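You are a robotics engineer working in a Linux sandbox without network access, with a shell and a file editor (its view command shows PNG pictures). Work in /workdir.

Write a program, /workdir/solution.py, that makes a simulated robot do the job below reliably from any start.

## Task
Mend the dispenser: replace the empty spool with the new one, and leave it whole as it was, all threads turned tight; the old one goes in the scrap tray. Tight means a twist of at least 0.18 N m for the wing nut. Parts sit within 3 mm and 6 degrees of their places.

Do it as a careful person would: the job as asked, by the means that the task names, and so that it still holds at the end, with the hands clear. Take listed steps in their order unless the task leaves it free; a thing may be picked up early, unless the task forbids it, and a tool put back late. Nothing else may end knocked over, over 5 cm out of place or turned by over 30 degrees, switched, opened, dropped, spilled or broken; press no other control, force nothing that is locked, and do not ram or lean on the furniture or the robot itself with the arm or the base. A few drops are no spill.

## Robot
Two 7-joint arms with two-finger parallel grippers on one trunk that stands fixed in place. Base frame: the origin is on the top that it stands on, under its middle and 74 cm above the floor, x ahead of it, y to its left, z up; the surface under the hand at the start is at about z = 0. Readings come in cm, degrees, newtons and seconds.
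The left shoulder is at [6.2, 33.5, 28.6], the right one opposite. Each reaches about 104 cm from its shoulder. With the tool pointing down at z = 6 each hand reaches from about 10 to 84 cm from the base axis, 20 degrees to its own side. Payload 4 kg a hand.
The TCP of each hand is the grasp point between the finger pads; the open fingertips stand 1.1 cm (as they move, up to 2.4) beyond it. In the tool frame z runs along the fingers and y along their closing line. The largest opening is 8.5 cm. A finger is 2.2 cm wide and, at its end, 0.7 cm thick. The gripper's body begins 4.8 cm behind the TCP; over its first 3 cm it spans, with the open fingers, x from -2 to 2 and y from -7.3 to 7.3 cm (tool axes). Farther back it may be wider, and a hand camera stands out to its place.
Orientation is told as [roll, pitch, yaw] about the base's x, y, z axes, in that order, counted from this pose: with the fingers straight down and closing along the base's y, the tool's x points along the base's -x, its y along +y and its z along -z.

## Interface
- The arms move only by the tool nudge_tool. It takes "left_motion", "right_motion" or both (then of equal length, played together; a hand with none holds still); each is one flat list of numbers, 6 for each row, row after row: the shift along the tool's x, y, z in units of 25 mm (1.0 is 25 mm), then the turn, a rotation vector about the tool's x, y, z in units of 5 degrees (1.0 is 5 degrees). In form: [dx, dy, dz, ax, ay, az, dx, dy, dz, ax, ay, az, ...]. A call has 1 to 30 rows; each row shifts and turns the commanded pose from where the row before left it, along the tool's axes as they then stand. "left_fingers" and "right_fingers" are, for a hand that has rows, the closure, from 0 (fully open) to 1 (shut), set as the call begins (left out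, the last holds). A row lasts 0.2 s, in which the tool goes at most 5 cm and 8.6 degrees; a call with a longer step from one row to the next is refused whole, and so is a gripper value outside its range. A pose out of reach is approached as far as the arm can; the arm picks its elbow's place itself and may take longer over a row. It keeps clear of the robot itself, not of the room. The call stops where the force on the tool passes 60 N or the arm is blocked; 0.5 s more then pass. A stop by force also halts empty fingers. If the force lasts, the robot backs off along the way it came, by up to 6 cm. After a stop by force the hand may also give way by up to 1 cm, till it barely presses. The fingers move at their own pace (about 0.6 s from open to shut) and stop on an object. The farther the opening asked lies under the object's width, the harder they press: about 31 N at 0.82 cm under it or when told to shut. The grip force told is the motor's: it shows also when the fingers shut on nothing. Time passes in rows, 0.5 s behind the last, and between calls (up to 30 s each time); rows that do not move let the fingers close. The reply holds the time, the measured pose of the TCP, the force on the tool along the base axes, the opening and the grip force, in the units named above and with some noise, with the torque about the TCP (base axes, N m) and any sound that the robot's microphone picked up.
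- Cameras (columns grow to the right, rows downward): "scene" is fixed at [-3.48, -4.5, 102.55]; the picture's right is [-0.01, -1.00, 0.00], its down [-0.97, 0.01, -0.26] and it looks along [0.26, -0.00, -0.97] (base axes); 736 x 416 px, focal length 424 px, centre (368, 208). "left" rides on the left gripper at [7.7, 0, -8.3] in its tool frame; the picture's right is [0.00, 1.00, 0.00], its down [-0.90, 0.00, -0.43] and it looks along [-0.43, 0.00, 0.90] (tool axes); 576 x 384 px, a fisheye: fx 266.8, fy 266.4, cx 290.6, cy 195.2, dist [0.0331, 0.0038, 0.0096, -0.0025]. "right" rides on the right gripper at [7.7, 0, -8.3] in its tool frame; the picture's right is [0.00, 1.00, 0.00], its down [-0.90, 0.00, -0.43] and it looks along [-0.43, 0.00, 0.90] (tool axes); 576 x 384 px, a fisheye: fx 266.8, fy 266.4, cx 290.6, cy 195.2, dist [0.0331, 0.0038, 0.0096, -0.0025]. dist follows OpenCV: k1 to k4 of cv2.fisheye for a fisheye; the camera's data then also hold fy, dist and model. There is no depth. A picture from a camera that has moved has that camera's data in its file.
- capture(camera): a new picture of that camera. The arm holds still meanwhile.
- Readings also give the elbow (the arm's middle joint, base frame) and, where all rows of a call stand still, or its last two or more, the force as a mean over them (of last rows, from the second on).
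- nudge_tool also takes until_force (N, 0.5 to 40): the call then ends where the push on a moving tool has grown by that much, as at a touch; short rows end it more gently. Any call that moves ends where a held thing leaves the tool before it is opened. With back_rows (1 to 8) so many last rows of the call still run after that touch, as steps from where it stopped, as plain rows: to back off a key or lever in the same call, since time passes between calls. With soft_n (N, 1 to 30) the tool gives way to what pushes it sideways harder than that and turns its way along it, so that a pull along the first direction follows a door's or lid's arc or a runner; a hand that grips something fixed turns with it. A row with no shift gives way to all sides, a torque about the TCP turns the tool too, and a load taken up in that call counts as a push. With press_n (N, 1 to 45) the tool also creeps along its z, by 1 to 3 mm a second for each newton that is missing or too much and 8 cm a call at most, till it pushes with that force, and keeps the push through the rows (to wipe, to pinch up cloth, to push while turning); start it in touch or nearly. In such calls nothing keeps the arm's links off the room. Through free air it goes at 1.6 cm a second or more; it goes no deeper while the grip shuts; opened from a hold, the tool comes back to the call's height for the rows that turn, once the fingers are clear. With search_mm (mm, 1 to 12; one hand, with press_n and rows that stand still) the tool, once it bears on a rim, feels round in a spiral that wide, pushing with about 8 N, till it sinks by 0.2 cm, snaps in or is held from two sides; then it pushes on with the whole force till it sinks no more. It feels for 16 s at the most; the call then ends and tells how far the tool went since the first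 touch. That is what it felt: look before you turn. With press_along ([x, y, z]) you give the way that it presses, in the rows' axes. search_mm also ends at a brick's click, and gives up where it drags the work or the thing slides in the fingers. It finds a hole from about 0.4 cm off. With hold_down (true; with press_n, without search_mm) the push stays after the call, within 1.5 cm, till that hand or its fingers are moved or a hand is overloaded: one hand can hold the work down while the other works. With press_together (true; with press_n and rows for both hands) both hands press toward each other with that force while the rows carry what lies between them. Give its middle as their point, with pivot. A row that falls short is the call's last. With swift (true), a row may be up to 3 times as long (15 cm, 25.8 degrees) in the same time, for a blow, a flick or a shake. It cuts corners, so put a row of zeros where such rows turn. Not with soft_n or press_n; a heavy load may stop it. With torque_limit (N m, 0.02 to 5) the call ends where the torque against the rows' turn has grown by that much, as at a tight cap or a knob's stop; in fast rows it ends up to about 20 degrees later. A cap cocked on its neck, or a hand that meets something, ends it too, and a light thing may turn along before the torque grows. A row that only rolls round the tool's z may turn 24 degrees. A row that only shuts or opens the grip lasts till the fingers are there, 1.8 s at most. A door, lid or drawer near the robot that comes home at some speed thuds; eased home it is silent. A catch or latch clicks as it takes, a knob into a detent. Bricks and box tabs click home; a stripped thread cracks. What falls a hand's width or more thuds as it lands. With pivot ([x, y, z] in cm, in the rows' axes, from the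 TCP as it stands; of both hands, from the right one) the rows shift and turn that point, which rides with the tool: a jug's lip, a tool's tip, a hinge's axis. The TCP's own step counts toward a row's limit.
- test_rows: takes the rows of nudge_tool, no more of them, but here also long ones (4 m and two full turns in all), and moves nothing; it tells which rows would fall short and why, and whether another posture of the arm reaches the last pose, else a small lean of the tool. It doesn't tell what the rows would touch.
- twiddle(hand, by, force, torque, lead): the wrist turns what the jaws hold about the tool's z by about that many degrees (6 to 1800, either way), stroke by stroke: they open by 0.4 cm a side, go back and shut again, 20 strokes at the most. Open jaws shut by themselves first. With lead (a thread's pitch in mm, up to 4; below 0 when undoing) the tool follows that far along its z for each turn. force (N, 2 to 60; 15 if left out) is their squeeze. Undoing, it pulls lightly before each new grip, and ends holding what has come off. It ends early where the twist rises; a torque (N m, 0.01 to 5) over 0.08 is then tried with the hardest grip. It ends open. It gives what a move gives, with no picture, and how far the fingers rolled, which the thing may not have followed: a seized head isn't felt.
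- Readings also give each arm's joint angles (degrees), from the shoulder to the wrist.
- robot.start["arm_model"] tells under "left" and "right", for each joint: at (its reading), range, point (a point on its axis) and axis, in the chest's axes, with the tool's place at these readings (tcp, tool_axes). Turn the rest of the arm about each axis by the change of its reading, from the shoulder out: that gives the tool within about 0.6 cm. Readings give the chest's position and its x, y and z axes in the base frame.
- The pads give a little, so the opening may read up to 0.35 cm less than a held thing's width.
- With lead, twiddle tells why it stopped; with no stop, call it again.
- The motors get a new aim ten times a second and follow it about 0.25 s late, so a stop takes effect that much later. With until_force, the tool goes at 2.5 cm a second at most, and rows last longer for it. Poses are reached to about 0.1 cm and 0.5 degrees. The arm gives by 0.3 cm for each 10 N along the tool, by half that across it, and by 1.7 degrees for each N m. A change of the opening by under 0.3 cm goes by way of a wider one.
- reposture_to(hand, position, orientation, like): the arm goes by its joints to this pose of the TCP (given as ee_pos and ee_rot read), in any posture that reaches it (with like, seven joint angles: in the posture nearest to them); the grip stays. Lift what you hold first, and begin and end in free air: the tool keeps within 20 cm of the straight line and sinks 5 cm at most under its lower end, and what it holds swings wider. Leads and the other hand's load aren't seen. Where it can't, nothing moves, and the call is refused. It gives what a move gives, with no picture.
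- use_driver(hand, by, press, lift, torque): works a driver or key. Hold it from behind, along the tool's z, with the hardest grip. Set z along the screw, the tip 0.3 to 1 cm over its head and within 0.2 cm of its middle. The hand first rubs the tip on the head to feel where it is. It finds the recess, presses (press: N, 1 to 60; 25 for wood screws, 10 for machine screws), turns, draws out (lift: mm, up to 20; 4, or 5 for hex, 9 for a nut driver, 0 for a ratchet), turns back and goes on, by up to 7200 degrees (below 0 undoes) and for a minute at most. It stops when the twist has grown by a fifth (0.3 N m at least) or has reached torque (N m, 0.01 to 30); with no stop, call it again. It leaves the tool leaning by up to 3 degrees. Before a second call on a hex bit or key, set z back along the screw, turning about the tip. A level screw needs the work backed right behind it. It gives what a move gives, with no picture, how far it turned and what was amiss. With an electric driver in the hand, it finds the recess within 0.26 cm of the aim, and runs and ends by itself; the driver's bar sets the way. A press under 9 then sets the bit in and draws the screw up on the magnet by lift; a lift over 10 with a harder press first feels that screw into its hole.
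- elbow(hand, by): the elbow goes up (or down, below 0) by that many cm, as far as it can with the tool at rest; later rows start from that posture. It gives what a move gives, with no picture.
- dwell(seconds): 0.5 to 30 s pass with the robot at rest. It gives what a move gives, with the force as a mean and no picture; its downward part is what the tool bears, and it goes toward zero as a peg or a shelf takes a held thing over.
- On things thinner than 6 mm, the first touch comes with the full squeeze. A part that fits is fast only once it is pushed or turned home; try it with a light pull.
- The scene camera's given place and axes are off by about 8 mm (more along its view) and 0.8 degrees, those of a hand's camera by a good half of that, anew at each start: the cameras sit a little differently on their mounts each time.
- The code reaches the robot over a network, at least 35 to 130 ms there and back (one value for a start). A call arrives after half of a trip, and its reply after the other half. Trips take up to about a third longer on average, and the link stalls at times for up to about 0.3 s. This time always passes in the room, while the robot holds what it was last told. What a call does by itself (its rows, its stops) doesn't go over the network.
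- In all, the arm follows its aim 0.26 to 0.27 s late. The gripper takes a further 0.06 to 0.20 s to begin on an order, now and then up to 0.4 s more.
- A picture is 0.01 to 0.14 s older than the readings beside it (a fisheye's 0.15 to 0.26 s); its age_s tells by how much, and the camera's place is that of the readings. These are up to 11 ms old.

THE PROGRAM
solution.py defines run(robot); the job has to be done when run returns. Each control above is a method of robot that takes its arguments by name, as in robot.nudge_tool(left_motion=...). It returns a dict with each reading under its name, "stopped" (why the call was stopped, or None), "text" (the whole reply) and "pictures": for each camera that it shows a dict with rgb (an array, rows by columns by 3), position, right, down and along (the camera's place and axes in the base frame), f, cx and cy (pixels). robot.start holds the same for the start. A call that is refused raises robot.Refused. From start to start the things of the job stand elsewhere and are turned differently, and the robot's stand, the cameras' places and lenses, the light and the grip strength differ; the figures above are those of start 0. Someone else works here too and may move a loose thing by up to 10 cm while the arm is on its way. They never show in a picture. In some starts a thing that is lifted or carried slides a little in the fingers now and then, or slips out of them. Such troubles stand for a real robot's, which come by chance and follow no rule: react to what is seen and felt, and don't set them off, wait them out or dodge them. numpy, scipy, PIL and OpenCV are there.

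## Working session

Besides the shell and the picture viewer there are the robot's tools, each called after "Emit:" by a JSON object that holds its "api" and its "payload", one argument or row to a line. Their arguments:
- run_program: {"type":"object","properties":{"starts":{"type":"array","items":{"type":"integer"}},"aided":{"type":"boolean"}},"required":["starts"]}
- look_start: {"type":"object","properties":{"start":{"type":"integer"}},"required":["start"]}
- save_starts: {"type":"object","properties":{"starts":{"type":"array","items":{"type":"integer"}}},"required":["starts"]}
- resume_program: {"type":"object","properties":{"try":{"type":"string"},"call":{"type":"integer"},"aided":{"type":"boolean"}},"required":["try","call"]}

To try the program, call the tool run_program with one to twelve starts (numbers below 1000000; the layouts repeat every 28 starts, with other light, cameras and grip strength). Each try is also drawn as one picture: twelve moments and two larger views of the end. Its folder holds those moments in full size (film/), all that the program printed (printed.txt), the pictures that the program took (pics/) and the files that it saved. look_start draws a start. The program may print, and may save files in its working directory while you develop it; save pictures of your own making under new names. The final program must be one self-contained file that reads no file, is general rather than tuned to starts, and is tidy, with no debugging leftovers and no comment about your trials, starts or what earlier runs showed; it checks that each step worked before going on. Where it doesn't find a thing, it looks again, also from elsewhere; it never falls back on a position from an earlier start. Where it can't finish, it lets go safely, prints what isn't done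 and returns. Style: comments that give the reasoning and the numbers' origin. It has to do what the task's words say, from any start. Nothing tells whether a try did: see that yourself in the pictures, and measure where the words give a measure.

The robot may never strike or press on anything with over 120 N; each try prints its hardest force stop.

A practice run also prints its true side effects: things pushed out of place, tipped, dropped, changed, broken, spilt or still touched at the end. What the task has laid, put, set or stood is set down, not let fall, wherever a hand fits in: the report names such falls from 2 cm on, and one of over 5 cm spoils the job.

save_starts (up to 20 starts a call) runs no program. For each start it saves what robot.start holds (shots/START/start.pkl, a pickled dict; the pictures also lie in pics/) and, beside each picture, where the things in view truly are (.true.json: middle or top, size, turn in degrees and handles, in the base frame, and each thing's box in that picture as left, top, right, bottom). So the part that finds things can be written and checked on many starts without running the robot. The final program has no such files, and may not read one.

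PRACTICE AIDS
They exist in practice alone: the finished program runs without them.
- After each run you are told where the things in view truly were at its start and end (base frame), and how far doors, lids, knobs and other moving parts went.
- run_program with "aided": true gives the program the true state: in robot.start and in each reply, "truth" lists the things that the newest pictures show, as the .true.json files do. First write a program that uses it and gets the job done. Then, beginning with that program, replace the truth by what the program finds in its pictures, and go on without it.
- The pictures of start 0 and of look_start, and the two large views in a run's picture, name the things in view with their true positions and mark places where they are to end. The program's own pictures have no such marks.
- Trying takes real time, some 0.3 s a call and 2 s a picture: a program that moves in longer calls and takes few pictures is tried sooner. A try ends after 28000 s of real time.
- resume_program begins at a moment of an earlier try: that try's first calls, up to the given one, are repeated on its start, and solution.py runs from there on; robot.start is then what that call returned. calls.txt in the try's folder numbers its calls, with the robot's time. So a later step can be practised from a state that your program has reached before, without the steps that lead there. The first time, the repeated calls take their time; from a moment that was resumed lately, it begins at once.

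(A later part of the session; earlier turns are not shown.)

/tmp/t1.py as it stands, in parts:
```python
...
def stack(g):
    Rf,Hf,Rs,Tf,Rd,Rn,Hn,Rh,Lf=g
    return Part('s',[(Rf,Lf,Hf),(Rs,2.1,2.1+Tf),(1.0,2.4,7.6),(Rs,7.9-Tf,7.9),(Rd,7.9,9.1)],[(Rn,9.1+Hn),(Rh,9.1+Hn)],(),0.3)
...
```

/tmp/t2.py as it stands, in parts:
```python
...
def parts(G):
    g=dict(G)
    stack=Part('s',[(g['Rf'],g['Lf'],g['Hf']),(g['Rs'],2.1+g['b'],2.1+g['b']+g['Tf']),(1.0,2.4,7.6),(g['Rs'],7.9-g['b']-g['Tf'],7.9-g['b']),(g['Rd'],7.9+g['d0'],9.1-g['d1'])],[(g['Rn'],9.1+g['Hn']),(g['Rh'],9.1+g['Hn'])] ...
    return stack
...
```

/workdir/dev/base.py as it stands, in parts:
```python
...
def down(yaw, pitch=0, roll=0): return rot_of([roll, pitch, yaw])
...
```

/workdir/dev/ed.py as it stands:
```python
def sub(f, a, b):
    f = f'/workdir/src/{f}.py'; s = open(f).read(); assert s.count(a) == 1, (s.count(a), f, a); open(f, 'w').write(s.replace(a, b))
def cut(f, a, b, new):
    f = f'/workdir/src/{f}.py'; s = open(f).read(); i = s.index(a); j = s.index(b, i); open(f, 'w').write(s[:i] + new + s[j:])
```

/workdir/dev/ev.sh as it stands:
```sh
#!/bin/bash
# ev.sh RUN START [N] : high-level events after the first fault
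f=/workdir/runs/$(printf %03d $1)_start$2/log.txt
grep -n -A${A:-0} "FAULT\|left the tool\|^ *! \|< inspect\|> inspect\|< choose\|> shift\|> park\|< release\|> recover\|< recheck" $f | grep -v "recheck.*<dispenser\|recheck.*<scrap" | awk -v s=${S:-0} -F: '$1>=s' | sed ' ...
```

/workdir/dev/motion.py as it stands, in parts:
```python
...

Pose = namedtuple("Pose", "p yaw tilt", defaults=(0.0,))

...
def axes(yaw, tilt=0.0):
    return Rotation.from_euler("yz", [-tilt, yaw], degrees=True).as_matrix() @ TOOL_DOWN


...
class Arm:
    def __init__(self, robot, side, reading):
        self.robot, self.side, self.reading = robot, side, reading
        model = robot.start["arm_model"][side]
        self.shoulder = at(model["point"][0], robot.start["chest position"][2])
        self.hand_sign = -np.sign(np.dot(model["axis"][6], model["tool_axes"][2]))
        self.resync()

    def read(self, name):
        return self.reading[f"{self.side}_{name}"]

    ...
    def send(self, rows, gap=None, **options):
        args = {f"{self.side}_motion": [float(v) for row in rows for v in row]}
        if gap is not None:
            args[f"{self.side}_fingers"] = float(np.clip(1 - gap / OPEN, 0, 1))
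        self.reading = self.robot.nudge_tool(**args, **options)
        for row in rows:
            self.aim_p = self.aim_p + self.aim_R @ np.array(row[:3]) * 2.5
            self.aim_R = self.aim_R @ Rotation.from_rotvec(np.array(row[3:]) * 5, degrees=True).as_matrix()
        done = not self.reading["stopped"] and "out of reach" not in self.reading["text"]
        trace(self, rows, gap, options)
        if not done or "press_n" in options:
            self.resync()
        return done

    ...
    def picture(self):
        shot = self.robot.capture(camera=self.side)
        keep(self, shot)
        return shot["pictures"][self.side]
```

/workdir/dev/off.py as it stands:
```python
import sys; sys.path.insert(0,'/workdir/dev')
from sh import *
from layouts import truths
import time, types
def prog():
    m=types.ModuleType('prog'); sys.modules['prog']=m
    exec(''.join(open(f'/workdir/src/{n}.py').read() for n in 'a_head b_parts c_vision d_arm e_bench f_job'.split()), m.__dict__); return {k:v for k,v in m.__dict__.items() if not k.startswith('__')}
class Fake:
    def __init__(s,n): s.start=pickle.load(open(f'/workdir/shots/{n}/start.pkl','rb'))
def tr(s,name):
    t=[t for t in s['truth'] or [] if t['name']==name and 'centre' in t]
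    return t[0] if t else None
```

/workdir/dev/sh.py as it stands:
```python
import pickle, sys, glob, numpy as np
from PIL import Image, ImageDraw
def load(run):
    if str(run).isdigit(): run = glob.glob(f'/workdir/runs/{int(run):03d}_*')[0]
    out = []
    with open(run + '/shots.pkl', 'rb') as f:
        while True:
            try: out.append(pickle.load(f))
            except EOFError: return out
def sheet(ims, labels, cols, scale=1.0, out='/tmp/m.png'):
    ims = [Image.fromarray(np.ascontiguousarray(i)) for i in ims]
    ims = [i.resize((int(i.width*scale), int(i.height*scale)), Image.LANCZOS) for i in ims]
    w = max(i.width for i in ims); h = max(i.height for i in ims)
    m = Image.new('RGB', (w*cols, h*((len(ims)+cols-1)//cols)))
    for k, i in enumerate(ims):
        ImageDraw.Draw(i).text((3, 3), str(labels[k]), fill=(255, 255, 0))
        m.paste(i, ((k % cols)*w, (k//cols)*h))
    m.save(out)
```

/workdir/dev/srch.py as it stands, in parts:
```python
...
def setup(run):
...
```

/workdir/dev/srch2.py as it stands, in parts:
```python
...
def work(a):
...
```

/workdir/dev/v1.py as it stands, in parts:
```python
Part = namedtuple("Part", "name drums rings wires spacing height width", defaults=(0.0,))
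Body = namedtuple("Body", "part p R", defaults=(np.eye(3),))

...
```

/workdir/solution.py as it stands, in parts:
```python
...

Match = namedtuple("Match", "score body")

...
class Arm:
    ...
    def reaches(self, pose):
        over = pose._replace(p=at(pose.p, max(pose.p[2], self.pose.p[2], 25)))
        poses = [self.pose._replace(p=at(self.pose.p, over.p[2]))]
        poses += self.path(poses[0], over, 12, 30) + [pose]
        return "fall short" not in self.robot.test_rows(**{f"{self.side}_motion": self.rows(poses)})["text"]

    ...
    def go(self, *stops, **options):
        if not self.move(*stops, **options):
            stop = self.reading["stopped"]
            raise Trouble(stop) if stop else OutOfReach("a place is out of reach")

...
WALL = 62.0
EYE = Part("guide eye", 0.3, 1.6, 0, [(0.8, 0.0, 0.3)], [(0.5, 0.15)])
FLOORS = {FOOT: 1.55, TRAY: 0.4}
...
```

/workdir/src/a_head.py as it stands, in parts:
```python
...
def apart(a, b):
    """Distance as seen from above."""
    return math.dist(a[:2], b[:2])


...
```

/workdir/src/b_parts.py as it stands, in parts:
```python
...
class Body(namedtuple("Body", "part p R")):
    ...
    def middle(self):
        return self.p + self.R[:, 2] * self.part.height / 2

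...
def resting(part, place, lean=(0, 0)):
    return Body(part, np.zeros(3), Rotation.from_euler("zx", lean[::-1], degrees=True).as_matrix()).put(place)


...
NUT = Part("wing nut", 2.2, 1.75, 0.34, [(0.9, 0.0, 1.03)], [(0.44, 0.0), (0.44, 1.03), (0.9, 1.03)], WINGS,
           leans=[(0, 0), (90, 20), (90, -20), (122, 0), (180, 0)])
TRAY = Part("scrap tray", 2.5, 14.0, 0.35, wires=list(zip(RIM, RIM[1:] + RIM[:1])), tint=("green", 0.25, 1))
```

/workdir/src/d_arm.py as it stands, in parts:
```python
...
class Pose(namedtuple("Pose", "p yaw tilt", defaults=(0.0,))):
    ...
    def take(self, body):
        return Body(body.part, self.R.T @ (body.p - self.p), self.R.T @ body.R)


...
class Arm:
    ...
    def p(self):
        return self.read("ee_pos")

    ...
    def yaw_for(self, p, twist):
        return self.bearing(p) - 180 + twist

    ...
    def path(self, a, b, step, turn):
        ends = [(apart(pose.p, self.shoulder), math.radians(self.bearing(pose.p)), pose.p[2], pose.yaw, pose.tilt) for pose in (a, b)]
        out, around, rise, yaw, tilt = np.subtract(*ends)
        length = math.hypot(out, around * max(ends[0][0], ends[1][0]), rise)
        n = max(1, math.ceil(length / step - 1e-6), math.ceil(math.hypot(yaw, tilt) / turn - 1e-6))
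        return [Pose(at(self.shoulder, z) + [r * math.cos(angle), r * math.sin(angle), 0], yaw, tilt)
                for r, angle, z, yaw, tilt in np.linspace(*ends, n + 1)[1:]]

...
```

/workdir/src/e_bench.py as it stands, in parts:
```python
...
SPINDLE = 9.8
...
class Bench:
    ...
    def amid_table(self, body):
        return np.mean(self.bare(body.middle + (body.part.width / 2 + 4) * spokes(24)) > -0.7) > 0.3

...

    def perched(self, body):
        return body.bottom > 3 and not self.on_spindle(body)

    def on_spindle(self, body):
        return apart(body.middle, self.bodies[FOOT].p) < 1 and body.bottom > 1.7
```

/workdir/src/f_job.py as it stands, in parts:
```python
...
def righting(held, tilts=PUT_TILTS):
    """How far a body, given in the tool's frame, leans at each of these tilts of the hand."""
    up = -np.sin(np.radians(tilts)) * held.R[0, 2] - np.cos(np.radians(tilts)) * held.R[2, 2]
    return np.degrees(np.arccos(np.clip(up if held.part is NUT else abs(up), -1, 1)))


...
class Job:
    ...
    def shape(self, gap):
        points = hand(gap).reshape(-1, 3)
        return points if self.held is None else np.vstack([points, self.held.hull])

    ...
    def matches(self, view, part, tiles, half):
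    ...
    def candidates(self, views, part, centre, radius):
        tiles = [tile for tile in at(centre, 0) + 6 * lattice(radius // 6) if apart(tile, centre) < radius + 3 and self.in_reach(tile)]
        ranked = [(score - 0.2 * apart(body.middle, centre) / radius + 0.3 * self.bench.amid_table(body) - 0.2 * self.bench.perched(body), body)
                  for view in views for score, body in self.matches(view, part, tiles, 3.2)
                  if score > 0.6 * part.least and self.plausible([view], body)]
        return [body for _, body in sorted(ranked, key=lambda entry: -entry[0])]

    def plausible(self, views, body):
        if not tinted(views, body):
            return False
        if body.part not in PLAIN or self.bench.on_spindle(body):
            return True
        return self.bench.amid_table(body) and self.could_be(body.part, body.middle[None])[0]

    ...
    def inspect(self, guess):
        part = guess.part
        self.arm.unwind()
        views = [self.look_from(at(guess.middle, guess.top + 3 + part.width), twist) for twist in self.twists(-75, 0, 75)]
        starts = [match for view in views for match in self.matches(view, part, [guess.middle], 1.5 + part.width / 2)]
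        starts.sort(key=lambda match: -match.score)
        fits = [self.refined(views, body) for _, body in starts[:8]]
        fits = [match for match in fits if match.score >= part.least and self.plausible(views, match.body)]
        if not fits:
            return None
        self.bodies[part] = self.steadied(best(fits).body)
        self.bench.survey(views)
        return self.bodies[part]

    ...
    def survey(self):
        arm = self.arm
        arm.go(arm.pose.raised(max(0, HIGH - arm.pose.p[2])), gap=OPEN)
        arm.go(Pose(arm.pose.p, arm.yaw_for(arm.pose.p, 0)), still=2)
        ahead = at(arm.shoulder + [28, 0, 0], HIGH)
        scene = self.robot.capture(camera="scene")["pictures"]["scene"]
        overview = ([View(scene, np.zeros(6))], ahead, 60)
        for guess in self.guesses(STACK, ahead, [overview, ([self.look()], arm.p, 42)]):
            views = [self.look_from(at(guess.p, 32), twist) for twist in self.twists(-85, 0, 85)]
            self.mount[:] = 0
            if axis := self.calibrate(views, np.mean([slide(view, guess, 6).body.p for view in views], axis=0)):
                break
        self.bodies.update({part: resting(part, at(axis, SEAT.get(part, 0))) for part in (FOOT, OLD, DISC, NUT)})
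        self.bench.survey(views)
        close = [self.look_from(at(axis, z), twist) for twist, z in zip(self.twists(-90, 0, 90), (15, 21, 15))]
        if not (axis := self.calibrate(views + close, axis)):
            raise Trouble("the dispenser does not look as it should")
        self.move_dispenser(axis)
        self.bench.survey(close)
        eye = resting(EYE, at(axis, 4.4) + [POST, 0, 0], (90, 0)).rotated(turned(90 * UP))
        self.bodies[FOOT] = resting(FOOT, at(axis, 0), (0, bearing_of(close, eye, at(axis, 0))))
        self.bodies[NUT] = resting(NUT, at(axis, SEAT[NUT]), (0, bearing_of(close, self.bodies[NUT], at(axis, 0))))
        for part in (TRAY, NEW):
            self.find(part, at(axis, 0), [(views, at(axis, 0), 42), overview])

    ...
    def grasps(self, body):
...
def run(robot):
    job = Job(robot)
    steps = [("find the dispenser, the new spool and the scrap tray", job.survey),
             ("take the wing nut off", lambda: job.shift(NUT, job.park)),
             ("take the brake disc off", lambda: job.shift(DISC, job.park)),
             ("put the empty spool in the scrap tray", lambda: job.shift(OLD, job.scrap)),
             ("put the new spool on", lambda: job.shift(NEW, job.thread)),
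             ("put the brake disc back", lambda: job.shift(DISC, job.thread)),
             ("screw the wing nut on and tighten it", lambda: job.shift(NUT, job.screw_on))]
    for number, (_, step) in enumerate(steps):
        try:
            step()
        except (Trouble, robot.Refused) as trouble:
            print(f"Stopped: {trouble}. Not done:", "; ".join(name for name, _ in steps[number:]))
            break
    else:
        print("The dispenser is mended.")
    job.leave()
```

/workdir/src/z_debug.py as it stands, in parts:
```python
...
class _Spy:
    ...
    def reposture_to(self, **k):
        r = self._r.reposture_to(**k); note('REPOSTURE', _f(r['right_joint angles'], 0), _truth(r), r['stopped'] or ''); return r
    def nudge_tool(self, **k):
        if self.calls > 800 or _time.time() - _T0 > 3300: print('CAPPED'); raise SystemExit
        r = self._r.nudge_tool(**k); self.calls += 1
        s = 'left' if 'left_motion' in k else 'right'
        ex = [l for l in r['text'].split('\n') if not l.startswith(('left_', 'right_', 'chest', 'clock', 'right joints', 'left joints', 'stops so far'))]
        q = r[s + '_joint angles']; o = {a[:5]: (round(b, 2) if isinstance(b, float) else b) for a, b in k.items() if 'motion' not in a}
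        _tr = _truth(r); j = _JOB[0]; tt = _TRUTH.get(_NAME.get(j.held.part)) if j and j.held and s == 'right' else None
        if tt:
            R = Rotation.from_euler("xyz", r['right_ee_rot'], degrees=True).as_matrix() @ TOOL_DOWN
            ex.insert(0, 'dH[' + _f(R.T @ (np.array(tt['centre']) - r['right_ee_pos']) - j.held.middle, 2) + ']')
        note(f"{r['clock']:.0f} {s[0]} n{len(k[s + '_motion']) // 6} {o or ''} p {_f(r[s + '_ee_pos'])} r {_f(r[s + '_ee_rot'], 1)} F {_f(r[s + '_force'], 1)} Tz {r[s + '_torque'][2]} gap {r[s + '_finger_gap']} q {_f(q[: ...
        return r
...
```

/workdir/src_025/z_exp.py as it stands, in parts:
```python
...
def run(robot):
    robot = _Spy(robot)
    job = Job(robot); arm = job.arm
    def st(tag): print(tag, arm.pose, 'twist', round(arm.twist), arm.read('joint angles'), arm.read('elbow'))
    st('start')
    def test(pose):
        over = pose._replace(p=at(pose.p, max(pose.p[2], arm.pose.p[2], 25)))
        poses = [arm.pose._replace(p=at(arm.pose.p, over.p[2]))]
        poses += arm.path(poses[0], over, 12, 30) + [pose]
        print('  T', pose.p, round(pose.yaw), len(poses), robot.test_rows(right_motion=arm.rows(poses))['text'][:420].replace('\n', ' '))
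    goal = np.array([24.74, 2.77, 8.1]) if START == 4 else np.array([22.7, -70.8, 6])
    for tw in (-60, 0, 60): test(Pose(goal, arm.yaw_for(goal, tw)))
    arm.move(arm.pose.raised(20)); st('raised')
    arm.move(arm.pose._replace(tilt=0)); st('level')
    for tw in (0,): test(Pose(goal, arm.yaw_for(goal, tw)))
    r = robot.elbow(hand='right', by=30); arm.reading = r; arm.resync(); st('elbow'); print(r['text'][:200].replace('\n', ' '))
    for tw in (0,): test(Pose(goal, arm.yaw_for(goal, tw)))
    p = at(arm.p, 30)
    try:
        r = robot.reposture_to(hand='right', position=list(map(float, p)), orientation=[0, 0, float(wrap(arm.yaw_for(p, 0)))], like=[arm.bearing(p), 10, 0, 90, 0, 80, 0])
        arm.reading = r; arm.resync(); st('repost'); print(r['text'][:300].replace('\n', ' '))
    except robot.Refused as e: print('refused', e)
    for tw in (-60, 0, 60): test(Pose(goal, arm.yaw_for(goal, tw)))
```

```bash
cd /workdir; dev/ev.sh 28 27 22 | tail -14| cut -c1-120; grep -o "N([^)]*)" runs/028_start27/log.txt | tail -1; grep "fit (v1[6-9]\|fit (v2[0-9]" runs/028_start27/log.txt | sort -k4 -r | awk '!s[$2]++' | cut -c1-110; S=300 dev/ev.sh 28 10 40 | tail -22 | cut -c1-120; python - <<'E'
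import sys; sys.path.insert(0,'dev')
from sh import *
S=load('runs/028_start27')
sheet([S[i]['pic']['rgb'][0:300,130:450] for i in (14,15,16,17,18,19,20,21)],[14,15,16,17,18,19,20,21],4,1.1)
S=load('runs/028_start10'); last=None
for i,s in enumerate(S):
    for t in s['truth']:
        if t['name']=='leaflet' and t['centre']!=last: last=t['centre']; print(i,last,t['yaw'],t['size'],s['p'])
E
```

```text
134: < choose (P[19.4 -58.6 2.6 y-242 t0], None) [1.3s]
136:   FAULT nut
140: ! set_down Trouble('INJECTED drop')
141: ! park Trouble('INJECTED drop')
142: > recover nut
153: > inspect <nut 29.91 -52.80 2.65 h60 l0 err 0.21 0.10 tz 2.9 ty 51.0 tt 50>
168: > inspect <nut 31.75 -49.00 9.83 h165 l122 err 2.05 3.90 tz 2.9 ty 51.0 tt 50>
183: > inspect <nut 30.23 -44.07 2.46 h60 l90 err 0.53 8.83 tz 2.9 ty 51.0 tt 50>
203: > inspect <nut 30.92 -22.45 1.50 h60 l180 err 1.22 30.45 tz 2.9 ty 51.0 tt 50>
218: > inspect <nut 28.47 -49.65 2.28 h105 l122 err -1.23 3.25 tz 2.9 ty 51.0 tt 50>
235: > inspect <nut 33.66 -44.27 2.46 h-45 l90 err 3.96 8.63 tz 2.9 ty 51.0 tt 50>
255: > inspect <nut 46.37 -36.64 1.10 h90 l180 err 16.67 16.26 tz 2.9 ty 51.0 tt 50>
263: > inspect <nut 31.38 -25.72 1.31 h-165 l90 err 1.68 27.18 tz 2.9 ty 51.0 tt 50>
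278: > inspect <nut 31.63 -19.10 1.31 h15 l90 err 1.93 33.80 tz 2.9 ty 51.0 tt 50>
N(29.7 -52.9 2.9 y51 t50)
    fit (v27, v28, v29) 0.23<wing nut 31.11 -22.43 1.47 h120 l9 err 1.41 30.47 tz 2.9 ty 51.0 tt 50> share 0.0
    fit (v22, v23, v24) 0.34<wing nut 32.14 -46.44 8.68 h-11 l88 err 2.44 6.46 tz 2.9 ty 51.0 tt 50> share 0.0
    fit (v19, v20, v21) 0.40<wing nut 33.25 -48.60 8.77 h-117 l89 err 3.55 4.30 tz 2.9 ty 51.0 tt 50> share 0.
    fit (v16, v17, v18) 0.27<wing nut 29.74 -52.64 2.58 h63 l7 err 0.04 0.26 tz 2.9 ty 51.0 tt 50> share 0.00 
307: < recheck = <brake disc 34.60 -44.45 8.50 h0 l0 err 0.00 -0.05 tz 8.5 ty -79.0 tt 0> [0.1s]
308: < release = <brake disc 34.60 -44.45 8.50 h0 l0 err 0.00 -0.05 tz 8.5 ty -79.0 tt 0> [0.1s]
309: > shift nut method
311: < choose (P[37.0 -60.2 2.7 y-221 t0], True) [1.1s]
315: < recheck = <nut 36.89 -60.08 1.10 h138 l0 err -0.11 0.02 tz 1.1 ty -41.0 tt 0> [0.1s]
330:  FAULT nut
334: ! screw_on Trouble('the nut slipped out')
335: > recover nut
346: > inspect <nut 45.03 -36.76 1.10 h120 l0 err -0.17 0.04 tz 1.1 ty 124.0 tt 0>
361: < inspect = <nut 45.16 -36.81 1.10 h123 l0 err -0.04 -0.01 tz 1.1 ty 124.0 tt 0> [7.7s]
363: < choose (P[45.2 -36.8 2.7 y-177 t0], False) [1.4s]
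367: < recheck = <nut 45.15 -36.83 1.10 h125 l0 err -0.05 -0.03 tz 1.1 ty 124.0 tt 0> [0.2s]
372: ! pick Trouble('the fingers met something on the way down to the nut')
373: > recover nut
383: > inspect <nut 45.15 -36.83 1.10 h120 l0 err -0.05 -0.03 tz 1.1 ty 124.0 tt 0>
398: < inspect = <nut 45.17 -36.81 1.10 h125 l0 err -0.03 -0.01 tz 1.1 ty 124.0 tt 0> [6.0s]
400: < choose (P[45.2 -36.8 2.7 y-220 t0], True) [0.8s]
404: < recheck = <nut 45.15 -36.81 1.10 h126 l0 err -0.05 -0.01 tz 1.1 ty 124.0 tt 0> [0.1s]
487: < recheck = <nut 34.57 -44.38 10.20 h-114 l0 err -0.03 0.02 tz 10.2 ty 78.0 tt 0> [0.2s]
488: < release = <nut 34.57 -44.38 10.20 h-114 l0 err -0.03 0.02 tz 10.2 ty 78.0 tt 0> [0.2s]
0 [56.0, -52.6, 13.3] -90.0 [42.0, 19.3, 26.5] [ 36.59 -46.2   38.04]
40 [56.2, -52.6, 13.3] -91.0 [42.0, 19.3, 26.5] [ 45.23 -36.87  18.07]
46 [56.5, -52.7, 13.3] -92.0 [42.0, 19.3, 26.5] [ 34.59 -44.43  14.45]
```

View /tmp/m.png

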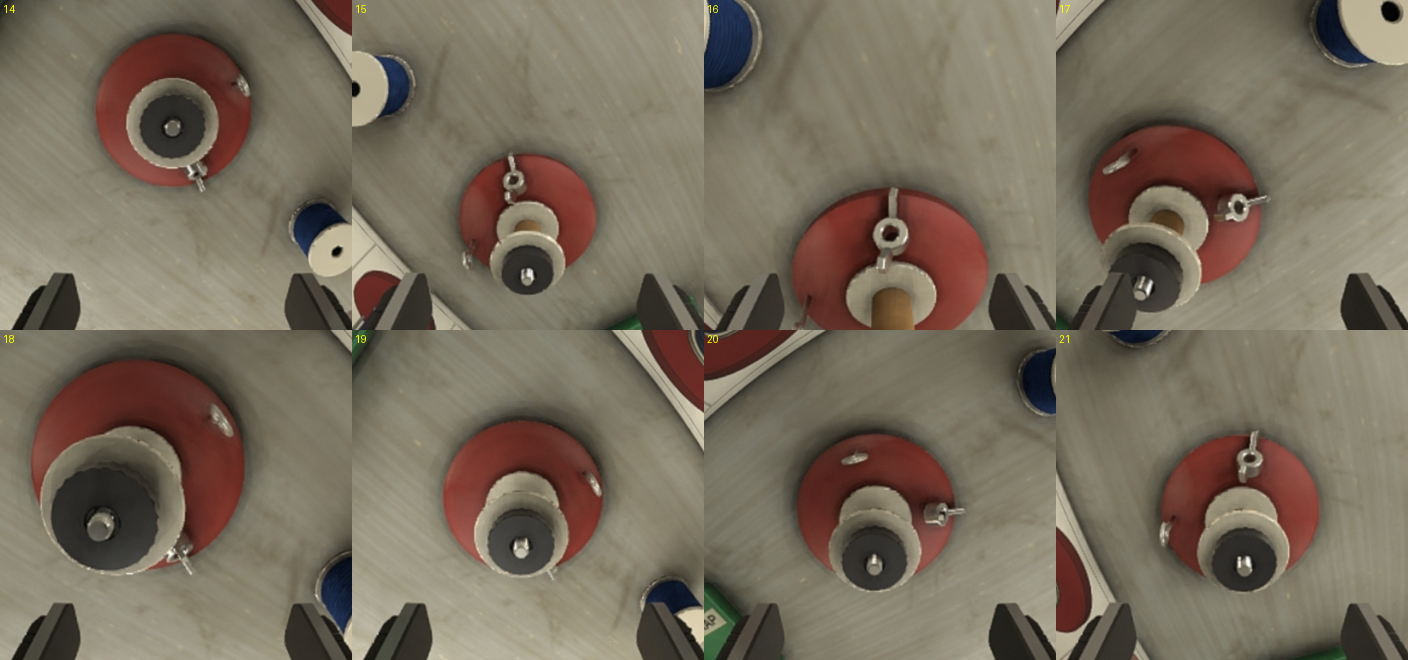

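```bash
cd /workdir; for s in 26 6 15 5 1 4 10; do echo "== $s"; grep "FAULT\|left the tool\|< inspect\|< choose\|REPOST\|^ *! pick" runs/028_start$s/log.txt | awk '/FAULT|left the/{on=1} on' | grep -v "t0\], True\|t0\], None" | sed 's/^ *//; s/< choose generator = //; s/wing nut/nut/; s/< inspect = //; s/err .* tz/tz/; s/\[[0-9.]*s\]//' | cut -c1-75 | head -14 | tr '\n' '|'; echo; done
```

```text
== 26
FAULT empty spool|! pick Trouble('INJECTED drop')|<empty spool 28.78 -56.66 5.00 h1 l0 tz 5.0 ty -45.0 tt 0> |(P[28.9 -56.7 8.1 y-196 t8], True) |(P[28.3 -37.7 6.5 y-192 t8], None) |FAULT nut|REPOSTURE -85 -4 -12 97 -1 87 2  |REPOSTURE -23 -8 -5 100 -0 88 1  |REPOSTURE -7 -20 -1 108 -1 92 2  |<nut 17.92 -51.14 1.10 h120 l0 tz 1.1 ty 120.0 tt 0> |(P[18.0 -51.3 2.8 y-240 t8], False) |(P[13.2 -59.7 2.8 y-255 t8], None) |<nut 13.06 -59.54 1.10 h104 l0 tz 1.1 ty 105.0 tt 0> |
== 6
FAULT brake disc|<brake disc 22.82 -57.36 3.40 h13 l87 tz 3.5 ty 28.0 tt 94> |(P[22.9 -57.5 4.6 y-257 t8], False) |(P[18.1 -68.3 1.4 y-159 t-66], None) |REPOSTURE -73 8 -2 84 0 88 0  |<brake disc 19.22 -67.74 0.60 h0 l0 tz 0.6 ty 38.0 tt 0> |(P[22.0 -52.2 8.1 y-200 t8], True) |(P[28.8 -33.3 6.5 y-181 t8], None) |FAULT brake disc|<brake disc 20.17 -61.24 0.60 h-0 l0 tz 0.6 ty 56.0 tt 0> |FAULT nut|<nut 21.35 -60.01 0.91 h155 l178 tz 1.1 ty -23.0 tt 180> |(P[21.3 -60.0 2.0 y-280 t0], False) |(P[7.1 -59.6 1.8 y-206 t-58], None) |
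== 15
FAULT brake disc|<brake disc 3.99 -60.06 0.60 h-1 l0 tz 0.6 ty 175.0 tt 0> |(P[4.0 -60.2 2.8 y-274 t8], True) |(P[22.8 -47.5 10.6 y-221 t8], None) |FAULT nut|REPOSTURE -63 -5 -14 98 -1 87 2  |<nut 30.62 -53.99 0.93 h10 l88 tz 0.9 ty -172.0 tt 90> |(P[30.7 -54.6 2.4 y-260 t8], False) |(P[11.3 -59.6 2.2 y-186 t-66], None) |REPOSTURE -86 -6 -6 98 -1 87 1  |<nut 12.11 -59.74 1.10 h86 l0 tz 1.1 ty -95.0 tt 0> |
== 5
FAULT brake disc|<brake disc 28.65 -68.89 0.60 h0 l0 tz 0.6 ty -130.0 tt 0> |(P[23.5 -58.9 8.1 y-236 t16], True) |FAULT empty spool|! pick Trouble('INJECTED drop')|<empty spool 23.28 -58.68 5.00 h2 l0 tz 5.0 ty -134.0 tt 0> |(P[23.4 -58.9 8.1 y-236 t16], True) |(P[23.8 -32.8 6.5 y-179 t16], None) |FAULT nut|<nut 19.26 -66.21 0.87 h150 l82 tz 0.9 ty 150.0 tt 90> |(P[19.4 -66.0 2.2 y-120 t-8], False) |(P[6.6 -61.9 2.4 y-157 t-66], None) |<nut 6.87 -61.73 1.10 h109 l0 tz 1.1 ty 111.0 tt 0> |612 r n17  p 15.57 -61.44 10.26 r 0.0 -0.3 164.0 F 0.9 0.6 0.0 Tz -0.01 gap|
== 1
324 r n5  p 14.74 -63.88 11.20 r 0.0 0.2 105.9 F 0.0 -0.5 -0.1 Tz -0.01 gap|FAULT new spool|<new spool 19.48 -61.13 2.77 h117 l88 tz 2.7 ty 116.0 tt 90> |(P[19.4 -61.2 3.8 y-333 t8], False) |(P[11.4 -61.5 3.8 y-311 t-66], None) |REPOSTURE -77 -3 2 96 0 87 -0  |<new spool 10.78 -62.03 2.90 h3 l0 tz 2.9 ty 138.0 tt 180> |
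== 4
FAULT empty spool|! pick Trouble('INJECTED drop')|<empty spool 24.70 2.80 5.00 h-6 l0 tz 5.0 ty -116.0 tt 0> |369 r n16  p 27.85 -4.00 13.79 r 0.1 0.1 -104.4 F -0.2 0.3 0.2 Tz 0.01 gap |! over_spindle Trouble('stopped in row 9 (right hand): the held thing left |! thread Trouble('stopped in row 9 (right hand): the held thing left the to|<new spool 22.01 -11.20 2.63 h139 l90 tz 2.7 ty 138.0 tt 90> |(P[22.1 -11.1 3.6 y-131 t8], False) |(P[24.8 -14.2 3.8 y-84 t-66], None) |FAULT new spool|<new spool 42.98 -9.90 2.73 h69 l88 tz 2.7 ty 69.0 tt 90> |(P[43.1 -9.9 3.7 y-201 t8], False) |(P[25.2 -14.2 3.9 y-64 t-66], None) |REPOSTURE 28 -6 -14 98 -1 87 2  |
== 10
FAULT new spool|<new spool 28.73 -55.81 2.90 h3 l0 tz 2.9 ty 111.0 tt 0> |FAULT nut|REPOSTURE -37 -1 -14 94 -0 87 1  |<nut 45.16 -36.81 1.10 h123 l0 tz 1.1 ty 124.0 tt 0> |(P[45.2 -36.8 2.7 y-177 t0], False) |! pick Trouble('the fingers met something on the way down to the nut')|<nut 45.17 -36.81 1.10 h125 l0 tz 1.1 ty 124.0 tt 0> |
```

```bash
cd /workdir; S=330 dev/ev.sh 28 26 60 | grep -A22 "FAULT nut" | cut -c1-110;  dev/ev.sh 28 6 90 | grep -A24 "FAULT nut" | grep -v "> park\|> insp\|release" | cut -c1-110; grep -B2 -m1 REPOST runs/028_start26/log.txt | cut -c1-170
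```

```text
399:   FAULT nut
403: ! over_spindle Trouble('INJECTED drop')
404: ! screw_on Trouble('INJECTED drop')
405: > recover nut
429: < inspect = <nut 21.35 -60.01 0.91 h155 l178 err -0.05 -0.01 tz 1.1 ty -23.0 tt 180> [9.3s]
431: < choose (P[21.3 -60.0 2.0 y-280 t0], False) [1.4s]
440: < choose (P[7.1 -59.6 1.8 y-206 t-58], None) [2.7s]
463: < inspect = <nut 7.74 -59.67 0.90 h52 l93 err 0.14 -0.07 tz 0.9 ty 53.0 tt 90> [6.1s]
467: < choose (P[8.2 -60.0 2.4 y-218 t8], False) [0.8s]
477: < choose (P[9.3 -60.5 2.3 y-376 t-66], None) [1.5s]
499: < inspect = <nut 8.42 -60.13 1.10 h75 l0 err 0.02 -0.03 tz 1.1 ty -103.0 tt 0> [6.1s]
503: < choose (P[8.4 -60.1 2.7 y-285 t0], True) [1.0s]
507: < recheck = <nut 8.46 -60.14 1.10 h76 l0 err 0.06 -0.04 tz 1.1 ty -103.0 tt 0> [0.2s]
596: < recheck = <nut 21.88 -52.15 10.20 h-123 l0 err -0.02 -0.05 tz 10.2 ty -122.0 tt 0> [0.2s]
   > inspect <wing nut 27.33 -41.44 1.13 h0 l122 err 9.43 9.66 tz 1.1 ty 120.0 tt 0>
    491 r n13  p 14.90 -59.51 38.00 r 0.1 0.3 -176.6 F 1.0 -0.2 -0.2 Tz -0.04 gap 8.48 q -152 -111 23 43 el -10 -40 67 
    REPOSTURE -85 -4 -12 97 -1 87 2  
```

```bash
cd /workdir; dev/ev.sh 28 26 200 | grep -A16 "FAULT nut" | cut -c1-110; grep "> find wing\|candidates.*wing" runs/028_start26/log.txt | cut -c1-330; grep -o "[NFT]([^)]*)" runs/028_start26/log.txt | tail -30 | sort | uniq | head -12 | tr '\n' ' '
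```

```text
321:   FAULT nut
324: ! over_spindle Trouble('INJECTED drop')
325: ! screw_on Trouble('INJECTED drop')
326: > recover nut
335: > inspect <nut 15.01 -59.44 1.10 h120 l0 err 0.01 -0.04 tz 1.1 ty 120.0 tt 0>
342: > inspect <nut 27.33 -41.44 1.13 h0 l122 err 9.43 9.66 tz 1.1 ty 120.0 tt 0>
359: > inspect <nut 34.73 -58.46 2.28 h45 l122 err 16.83 -7.36 tz 1.1 ty 120.0 tt 0>
379: > inspect <nut 28.26 -56.95 9.83 h150 l122 err 10.36 -5.85 tz 1.1 ty 120.0 tt 0>
394: > inspect <nut 25.64 -59.50 2.46 h150 l90 err 7.74 -8.40 tz 1.1 ty 120.0 tt 0>
409: > inspect <nut 31.24 -36.26 1.50 h105 l180 err 13.34 14.84 tz 1.1 ty 120.0 tt 0>
429: > inspect <nut 30.71 -40.27 1.13 h120 l122 err 12.81 10.83 tz 1.1 ty 120.0 tt 0>
444: > inspect <nut 32.44 -50.54 0.91 h-90 l90 err 14.54 0.56 tz 1.1 ty 120.0 tt 0>
461: > inspect <nut 22.84 -34.01 0.73 h60 l122 err 4.94 17.09 tz 1.1 ty 120.0 tt 0>
483: > inspect <nut 20.04 -38.99 1.10 h90 l180 err 2.14 12.11 tz 1.1 ty 120.0 tt 0>
496: > inspect <nut 31.08 -31.79 1.10 h0 l180 err 13.18 19.31 tz 1.1 ty 120.0 tt 0>
511: > inspect <nut 20.04 -32.11 1.10 h90 l180 err 2.14 18.99 tz 1.1 ty 120.0 tt 0>
531: > inspect <nut 17.38 -50.13 0.91 h45 l90 err -0.52 0.97 tz 1.1 ty 120.0 tt 0>
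  > find wing nut [15.0 -59.4 6.5]
   < candidates (v33, v34) wing nut [15.0 -59.4 18.0] 24.00 = (<wing nut 15.01 -59.44 1.10 h120 l0 err 0.01 -0.04 tz 1.1 ty 120.0 tt 0>, <wing nut 14.81 -59.44 1.10 h120 l0 err -0.19 -0.04 tz 1.1 ty 120.0 tt 0>, <wing nut 15.20 -59.44 1.10 h120 l180 err 0.20 -0.04 tz 1.1 ty 120.0 tt 0>, <wing nut 27.33 -41.44 1.13 h0 l122 err 12
   < candidates (v44, v45) wing nut [28.8 -56.7 32.0] 38.00 = (<wing nut 28.26 -56.95 9.83 h150 l122 err 10.36 -5.85 tz 1.1 ty 120.0 tt 0>, <wing nut 29.72 -56.95 9.83 h-105 l122 err 11.82 -5.85 tz 1.1 ty 120.0 tt 0>, <wing nut 30.30 -57.53 10.01 h-135 l90 err 12.40 -6.43 tz 1.1 ty 120.0 tt 0>, <wing nut 25.64 -59.50 2.46 h150 l
   < candidates (v55, v56) wing nut [40.8 -35.9 24.0] 30.00 = (<wing nut 31.13 -38.90 1.31 h-165 l90 err 13.23 12.20 tz 1.1 ty 120.0 tt 0>, <wing nut 31.55 -39.07 1.31 h-30 l90 err 13.65 12.03 tz 1.1 ty 120.0 tt 0>, <wing nut 30.71 -40.27 1.13 h120 l122 err 12.81 10.83 tz 1.1 ty 120.0 tt 0>, <wing nut 28.31 -41.34 1.31 h-135 l90
   < candidates (v66, v67) wing nut [16.8 -35.9 24.0] 30.00 = (<wing nut 29.38 -56.01 9.83 h-105 l122 err 11.48 -4.91 tz 1.1 ty 120.0 tt 0>, <wing nut 30.98 -40.81 1.50 h45 l180 err 13.08 10.29 tz 1.1 ty 120.0 tt 0>, <wing nut 30.76 -41.87 1.31 h-165 l90 err 12.86 9.23 tz 1.1 ty 120.0 tt 0>, <wing nut 30.62 -40.81 1.13 h-150 l12
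   < candidates (v77, v78) wing nut [4.8 -56.7 24.0] 30.00 = (<wing nut 17.38 -50.13 0.91 h45 l90 err -0.52 0.97 tz 1.1 ty 120.0 tt 0>, <wing nut 34.84 -59.86 2.28 h15 l122 err 16.94 -8.76 tz 1.1 ty 120.0 tt 0>, <wing nut 34.84 -59.78 2.28 h15 l122 err 16.94 -8.68 tz 1.1 ty 120.0 tt 0>, <wing nut 30.12 -41.46 1.31 h165 l90 err 1
N(13.0 -59.2 3.1 y104 t0) N(13.0 -59.5 4.2 y105 t0) N(13.1 -59.5 1.1 y105 t0) N(13.1 -59.5 3.1 y105 t0) N(15.0 -59.4 1.1 y120 t0) N(15.0 -59.4 4.9 y120 t0) N(17.9 -51.1 1.1 y120 t0) N(17.9 -51.2 1.1 y120 t0) N(17.9 -51.2 3.2 y120 t0) N(28.8 -56.7 12.5 y-135 t1) N(28.9 -56.7 10.2 y-134 t0) N(28.9 -56.7 10.2 y61 t0) 
```

```bash
cd /workdir; python - <<'E'
import sys; sys.path.insert(0,'dev')
from ed import *
sub('b_parts','leans=[(0, 0), (90, 20),','leans=[(0, 0), (50, 90), (90, 20),')
cut('e_bench','    def perched(self','    def on_spindle(self','''    def perch(self, body):
        return 0 if self.on_spindle(body) else body.bottom

''')
cut('f_job','        ranked = [(score - 0.2','    def plausible','''        def rank(match):
            score, body = match
            perch = np.interp(self.bench.perch(body), [0.1, 0.4, 9], [0, 0.15, 0.3])
            return score + 0.3 * self.bench.amid_table(body) - perch - 0.2 * apart(body.middle, centre) / radius

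        found = [match for view in views for match in self.matches(view, part, tiles, 3.2)
                 if match.score > 0.6 * part.least and self.plausible([view], match.body)]
        return [body for _, body in sorted(found, key=rank, reverse=True)]

''')
sub('f_job','''        def rank(match):''','''
        def rank(match):''')
sub('f_job','if match.score >= part.least and self.plausible(views, match.body)]','''if self.plausible(views, match.body)
                and match.score >= part.least + 0.1 * (self.bench.perch(match.body) > 3)]''')
E
cat > dev/t6.py <<'E'
from srch import *
from multiprocessing import Pool
def a():
    job,S,V,known,bodies,log=setup('/workdir/runs/028_start27'); job.seats[NUT]=SPINDLE
    job.bodies.clear(); job.bodies.update(bodies(16,NUT)); it=iter([V(i) for i in (16,17,18)]); job.look_from=lambda *a: next(it); job.arm.unwind=lambda:0
    import prog as P
    old=P.fit
    def f(*a,**k): r=old(*a,**k); print(round(r.score,2),r.body.middle.round(1),round(r.body.lean),round(r.body.heading)); return r
    P.fit=f; r=job.inspect(resting(NUT,np.array([29.9,-52.8,1.55])))
    o=sorted([(c+abs(p.tilt)/10+((p.yaw-job.arm.yaw_for(p.p,0))/100)**2,round(p.yaw),p.tilt,righting(p.take(r)).min().round()) for c,p,_ in job.grasps(r)]); print(o[:5])
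def b():
    job,S,V,known,bodies,log=setup('/workdir/runs/028_start26'); job.seats[NUT]=SPINDLE
    for ids,c,r in (((44,45),(28.8,-56.7),38),((35,36,37),(15,-59.4),14)):
        job.bodies.clear(); job.bodies.update(bodies(ids[0],NUT)); t0=time.process_time()
        cand=job.candidates([V(i) for i in ids],NUT,np.array([*c,0]),r); u=[]
        for x in cand:
            if all(math.dist(x.middle,y.middle)>3 for y in u): u.append(x)
        print(ids,[x.middle.round(1).tolist() for x in u[:6]],time.process_time()-t0)
def w(f): globals()[f]()
if __name__=='__main__':
    with Pool(2) as p: p.map(w,'ab')
E
cd dev; OMP_NUM_THREADS=1 python t6.py
```

```text
0.49 [ 29.6 -52.9   3. ] 51 57
0.25 [ 29.7 -52.7   2.6] 6 63
0.14 [ 29.7 -52.7   2.6] 168 63
0.49 [ 29.6 -52.9   3. ] 51 57
-0.03 [ 29.  -51.9   2.4] 120 136
0.06 [ 31.7 -50.9   8.7] 100 153
0.19 [ 31.8 -50.4   8.7] 91 154
0.36 [ 29.3 -52.6   2.1] 134 -93
[(np.float64(43.520733251073416), -303, 0, np.float64(11.0)), (np.float64(43.758537265441674), -123, 0, np.float64(12.0)), (np.float64(45.073045794977006), -288, 0, np.float64(1.0)), (np.float64(45.85084980934525), -108, 0, np.float64(6.0)), (np.float64(48.87393459176876), -303, 24, np.float64(11.0))]
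(44, 45) [[28.2, -57.0, 9.8], [18.2, -51.1, 1.1], [29.8, -23.5, 1.6], [24.8, -32.7, 1.1], [31.6, -35.9, 1.5], [25.6, -59.5, 2.5]] 72.864405295
(35, 36, 37) [[18.1, -51.1, 1.1], [21.7, -54.1, 1.1], [8.1, -67.0, 0.9], [21.8, -60.7, 1.6], [16.9, -47.4, 1.1], [6.3, -55.2, 0.9]] 136.481079666
```

```bash
cd /workdir; cp -r src src_028b; grep -ih "crack\|sound\|microphone\|thud" runs/02[48]_*/log.txt | sed 's/.* el [-0-9]* [-0-9]* [-0-9]* //' | cut -c1-80 | sed 's/[A-Z]([^)]*)//g; s/dH\[[^]]*\]//' | sort | uniq -c | sort -rn | head -5
cat > src/a_head.py <<'E'
"""Mend the dispenser: wing nut and brake disc off, empty spool into the scrap tray, new spool, disc and nut back on.

The right arm does the work and the left one keeps out of its way. Every part is known by its shape alone and is
located by fitting its outline to hand-camera pictures; no place is known beforehand. Each step is checked by the
finger gap, the force or a picture, and a part that has been moved or has slipped is searched for and taken again.

Lengths are in cm, angles in degrees, forces in N and torques in N m, all in the base frame unless said otherwise.
"""
import math
from collections import namedtuple
from contextlib import suppress
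from dataclasses import dataclass
from functools import cached_property
from itertools import chain

import cv2
import numpy as np
from scipy.ndimage import maximum_filter1d
from scipy.optimize import least_squares
from scipy.spatial.distance import cdist
from scipy.spatial.transform import Rotation


class Trouble(Exception):
    """A step did not work."""


class OutOfReach(Trouble):
    """The arm fell short of a pose without touching anything."""


class Missing(Trouble):
    """A whole search did not bring a thing into view."""


# ---------------------------------------------------------------------------------------------------------------------
# Geometry
# ---------------------------------------------------------------------------------------------------------------------

UP = np.array([0.0, 0.0, 1.0])


def wrap(angle, period=360.0):
    return (angle + period / 2) % period - period / 2


def at(xy, z):
    """The point at height z over the given one."""
    return np.array([xy[0], xy[1], z], float)


def turned(vector):
    """The matrix of a rotation vector."""
    return Rotation.from_rotvec(vector, degrees=True).as_matrix()


def apart(a, b):
    """Distance as seen from above."""
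    return math.dist(a[:2], b[:2])


def spokes(n):
    """n level unit vectors, evenly spread."""
    angle = np.arange(n) * 2 * np.pi / n
    return np.column_stack([np.cos(angle), np.sin(angle), 0 * angle])


def drum(place, radius, low, high):
    """Points on the two rims of an upright cylinder."""
    return np.vstack([at(place, z) + radius * spokes(16) for z in (low, high)])


def lattice(n):
    """The level points with whole x and y from -n to n."""
    ticks = np.arange(-n, n + 1)
    return np.array([(x, y, 0) for x in ticks for y in ticks], float)
E
cat > src/b_parts.py <<'E'


# ---------------------------------------------------------------------------------------------------------------------
# The parts. Their sizes are measured on the parts themselves, in close pictures and by the finger gap.
# ---------------------------------------------------------------------------------------------------------------------

@dataclass(eq=False)
class Part:
    """A shape in its own frame: the origin is the middle of its underside and z is its axis."""
    name: str
    height: float
    width: float  # across its round body; what the fingers shut on when it stands upright
    least: float  # the lowest score of a fit that is believed: about 2/3 of what the part scores in clear view
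    drums: list = ()  # solid cylinders: radius, lowest z, highest z
    rings: list = ()  # other round edges, such as the mouth of a bore: radius, z
    wires: list = ()  # straight edges: two ends
    leans: list = ((0, 0),)  # the ways it can come to rest: lean of its axis, and spin about that axis
    tint: tuple = ("blue", 0.0, 1.0)  # a colour, and the least and most of its silhouette that has this colour

    @cached_property
    def hull(self):
        """Points that enclose the part."""
        rims = [drum((0, 0), *size) for size in self.drums]
        return np.vstack([*rims, np.reshape(self.wires, (-1, 3)), 0 * UP, self.height * UP])

    @cached_property
    def spacing(self):
        """The step between outline samples, such that large and small parts get about equally many."""
        return 0.1 + 0.035 * np.ptp(self.hull, axis=0).max()


class Body(namedtuple("Body", "part p R")):
    """A part with its origin at p and its axes in the columns of R."""

    @property
    def middle(self):
        return self.p + self.R[:, 2] * self.part.height / 2

    @property
    def hull(self):
        return self.p + self.part.hull @ self.R.T

    @property
    def bottom(self):
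        return self.hull[:, 2].min()

    @property
    def top(self):
        return self.hull[:, 2].max()

    @property
    def lean(self):
        return math.degrees(math.acos(np.clip(self.R[2, 2], -1, 1)))

    @property
    def upright(self):
        """Standing, if perhaps on something uneven: the next way for any part to rest is at a lean of 50."""
        return self.lean < 20

    @property
    def heading(self):
        return math.degrees(math.atan2(self.R[1, 0], self.R[0, 0]))

    def shifted(self, by):
        return self._replace(p=self.p + by)

    def rotated(self, turn):
        """Turned about its middle."""
        return Body(self.part, self.middle + turn @ (self.p - self.middle), turn @ self.R)

    def put(self, place):
        """Moved so that its middle is over the place and its lowest point is level with it."""
        return self.shifted(place - at(self.middle, self.bottom))


def resting(part, place, lean=(0, 0)):
    return Body(part, np.zeros(3), Rotation.from_euler("zx", lean[::-1], degrees=True).as_matrix()).put(place)


WING = [(0.9, 1.03), (1.8, 2.2), (2.1, 2.1), (2.2, 1.5), (1.7, 0.6), (0.9, 0.15)]  # corners: radius, z
WINGS = [((side * a[0], y, a[1]), (side * b[0], y, b[1]))
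         for a, b in zip(WING, WING[1:]) for side in (-1, 1) for y in (-0.17, 0.17)]
FLANGES = [(2.81, 0.15, 0.3), (2.81, 5.5, 5.65)]
BORES = [(0.6, 0.0), (0.6, 5.8)]
RIM = [(7, 7, 2.5), (7, -7, 2.5), (-7, -7, 2.5), (-7, 7, 2.5)]
ROLLING = [(0, 0), (90, 0)]
# The nut rests on its hub, on the slope of one wing, on its side either way, on the hub's edge and both wing tips,
# or upside down.
TUMBLING = [(0, 0), (50, 90), (90, 20), (90, -20), (122, 0), (180, 0)]

# The two spools have the same flanges; the blue cord tells them apart.
FOOT = Part("dispenser", 1.5, 13.0, 0.4, [(6.48, 0.55, 1.13)], tint=("red", 0.3, 1))
NEW = Part("new spool", 5.8, 5.6, 0.45, FLANGES + [(2.5, 0.3, 5.5)], BORES, leans=ROLLING, tint=("blue", 0.02, 1))
OLD = Part("empty spool", 5.8, 5.6, 0.4, FLANGES + [(1.0, 0.3, 5.5)], BORES, leans=ROLLING, tint=("blue", 0, 0.02))
DISC = Part("brake disc", 1.2, 3.7, 0.42, [(1.84, 0.0, 1.1)], [(0.55, 0.0), (0.55, 1.1)], leans=ROLLING)
NUT = Part("wing nut", 2.2, 1.75, 0.34, [(0.9, 0.0, 1.03)], [(0.44, 0.0), (0.44, 1.03), (0.9, 1.03)], WINGS, TUMBLING)
TRAY = Part("scrap tray", 2.5, 14.0, 0.35, wires=list(zip(RIM, RIM[1:] + RIM[:1])), tint=("green", 0.25, 1))
EYE = Part("guide eye", 0.3, 1.6, 0, [(0.8, 0.0, 0.3)], [(0.5, 0.15)])

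LOOSE = (NEW, OLD, DISC, NUT)
PLAIN = (OLD, DISC, NUT)  # with no colour of their own to know them by

# Heights over the table on the assembled dispenser.
SPINDLE = 9.8  # the tip of the spindle
SEAT = {OLD: 2.1, NEW: 2.1, DISC: 7.9, NUT: 9.1}  # the undersides of the parts on it
FLOORS = {FOOT: 1.55, TRAY: 0.4}  # what a part lies on when it is on the foot or in the tray
POST, EYE_LEVEL = 5.4, 4.4  # the cord's guide eye: from the spindle, and the height of its lower rim
PITCH = 0.125  # of the spindle's thread

# The dispenser as it stands at the outset, with the top of the nut's hub but without the wings, whose turn is unknown.
STACK = Part("dispenser", 10.2, 13.0, 0.4, tint=("red", 0.2, 1), rings=[(0.44, 10.13), (0.9, 10.13)], drums=[
    *FOOT.drums, *[(r, low + SEAT[part], high + SEAT[part]) for part in (OLD, DISC) for r, low, high in part.drums]])
E
cat > src/c_vision.py <<'E'


# ---------------------------------------------------------------------------------------------------------------------
# Seeing. Brightness and colour cast vary, so a part is scored by how well the directions of the edges in a picture
# agree with its outline (1 is perfect, 0 is chance). Colour only confirms.
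# ---------------------------------------------------------------------------------------------------------------------

Match = namedtuple("Match", "score body")

# How far a hand camera may sit from where it is said to be, along and about its own axes: the robot's description
# gives a good half of 0.8 cm (most along the view) and of 0.8 degrees.
MOUNT_PLAY = [0.4, 0.4, 0.6, 0.5, 0.5, 0.5]


class View:
    """A picture with its camera corrected by `mount`, and with the `hidden` hulls blanked out."""

    def __init__(self, picture, mount, hidden=()):
        self.picture, self.mount, self.hidden = picture, mount, list(hidden)
        self.rgb = cv2.GaussianBlur(picture["rgb"].astype(np.float32), (0, 0), 0.6)  # against the sensor's noise
        self.remount(mount)
        self.clear = np.zeros(self.rgb.shape[:2], np.uint8)
        self.clear[3:-3, 3:-3] = 1  # the filters are wrong along the border
        for points in hidden:
            self.fill(self.clear, points, 0)

    def remount(self, mount):
        told = np.array([self.picture[name] for name in ("right", "down", "along")], float)
        self.eye = self.picture["position"] + told.T @ mount[:3]
        self.axes = turned(mount[3:]) @ told

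    def without(self, hulls):
        return View(self.picture, self.mount, self.hidden + hulls)

    def project(self, points):
        """Pixels of points. The angle off the axis is capped outside the picture, so that nothing folds back in."""
        pic = self.picture
        local = (points - self.eye) @ self.axes.T
        off = np.hypot(local[..., 0], local[..., 1]) + 1e-9
        angle = np.minimum(np.arctan2(off, local[..., 2]), 1.4)
        if pic.get("model") == "fisheye":
            radius = angle * np.polyval([*pic["dist"][::-1], 1], angle**2)
        else:
            radius = np.tan(angle)
        scale = [pic["f"], pic.get("fy", pic["f"])]
        return local[..., :2] * (radius / off)[..., None] * scale + [pic["cx"], pic["cy"]]

    def fill(self, mask, points, value):
        return cv2.fillConvexPoly(mask, cv2.convexHull(np.rint(self.project(points)).astype(np.int32)), value)

    @staticmethod
    def sample(image, pixels):
        pixels = pixels.astype(np.float32)
        return cv2.remap(image, pixels[..., 0], pixels[..., 1], cv2.INTER_LINEAR)

    @cached_property
    def shades(self):
        """Brightness, red against green, and yellow against blue: an edge between equally bright colours counts too."""
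        return cv2.transform(self.rgb, np.array([[0.33, 0.33, 0.33], [0.7, -0.7, 0], [0.35, 0.35, -0.7]]))

    @cached_property
    def grain(self):
        """For each pixel, the cosine and sine of twice the gradient's angle, and whether the pixel is clear.

        Doubling the angle makes light-on-dark equal to dark-on-light. The first two fade out for edges weaker than
        twice the picture's median gradient, which is that of noise and of the table's figure.
        """
        gx, gy = (cv2.Sobel(self.shades, cv2.CV_32F, *order) / 8 for order in ((1, 0), (0, 1)))
        xx, xy, yy = (cv2.GaussianBlur(product.sum(2), (0, 0), 0.8) for product in (gx * gx, gx * gy, gy * gy))
        total = xx + yy + (2.0 * math.sqrt(np.median(xx + yy)) + 1.5) ** 2
        return np.dstack([xx - yy, 2 * xy, total]) * (self.clear / total)[..., None]

    @cached_property
    def tints(self):
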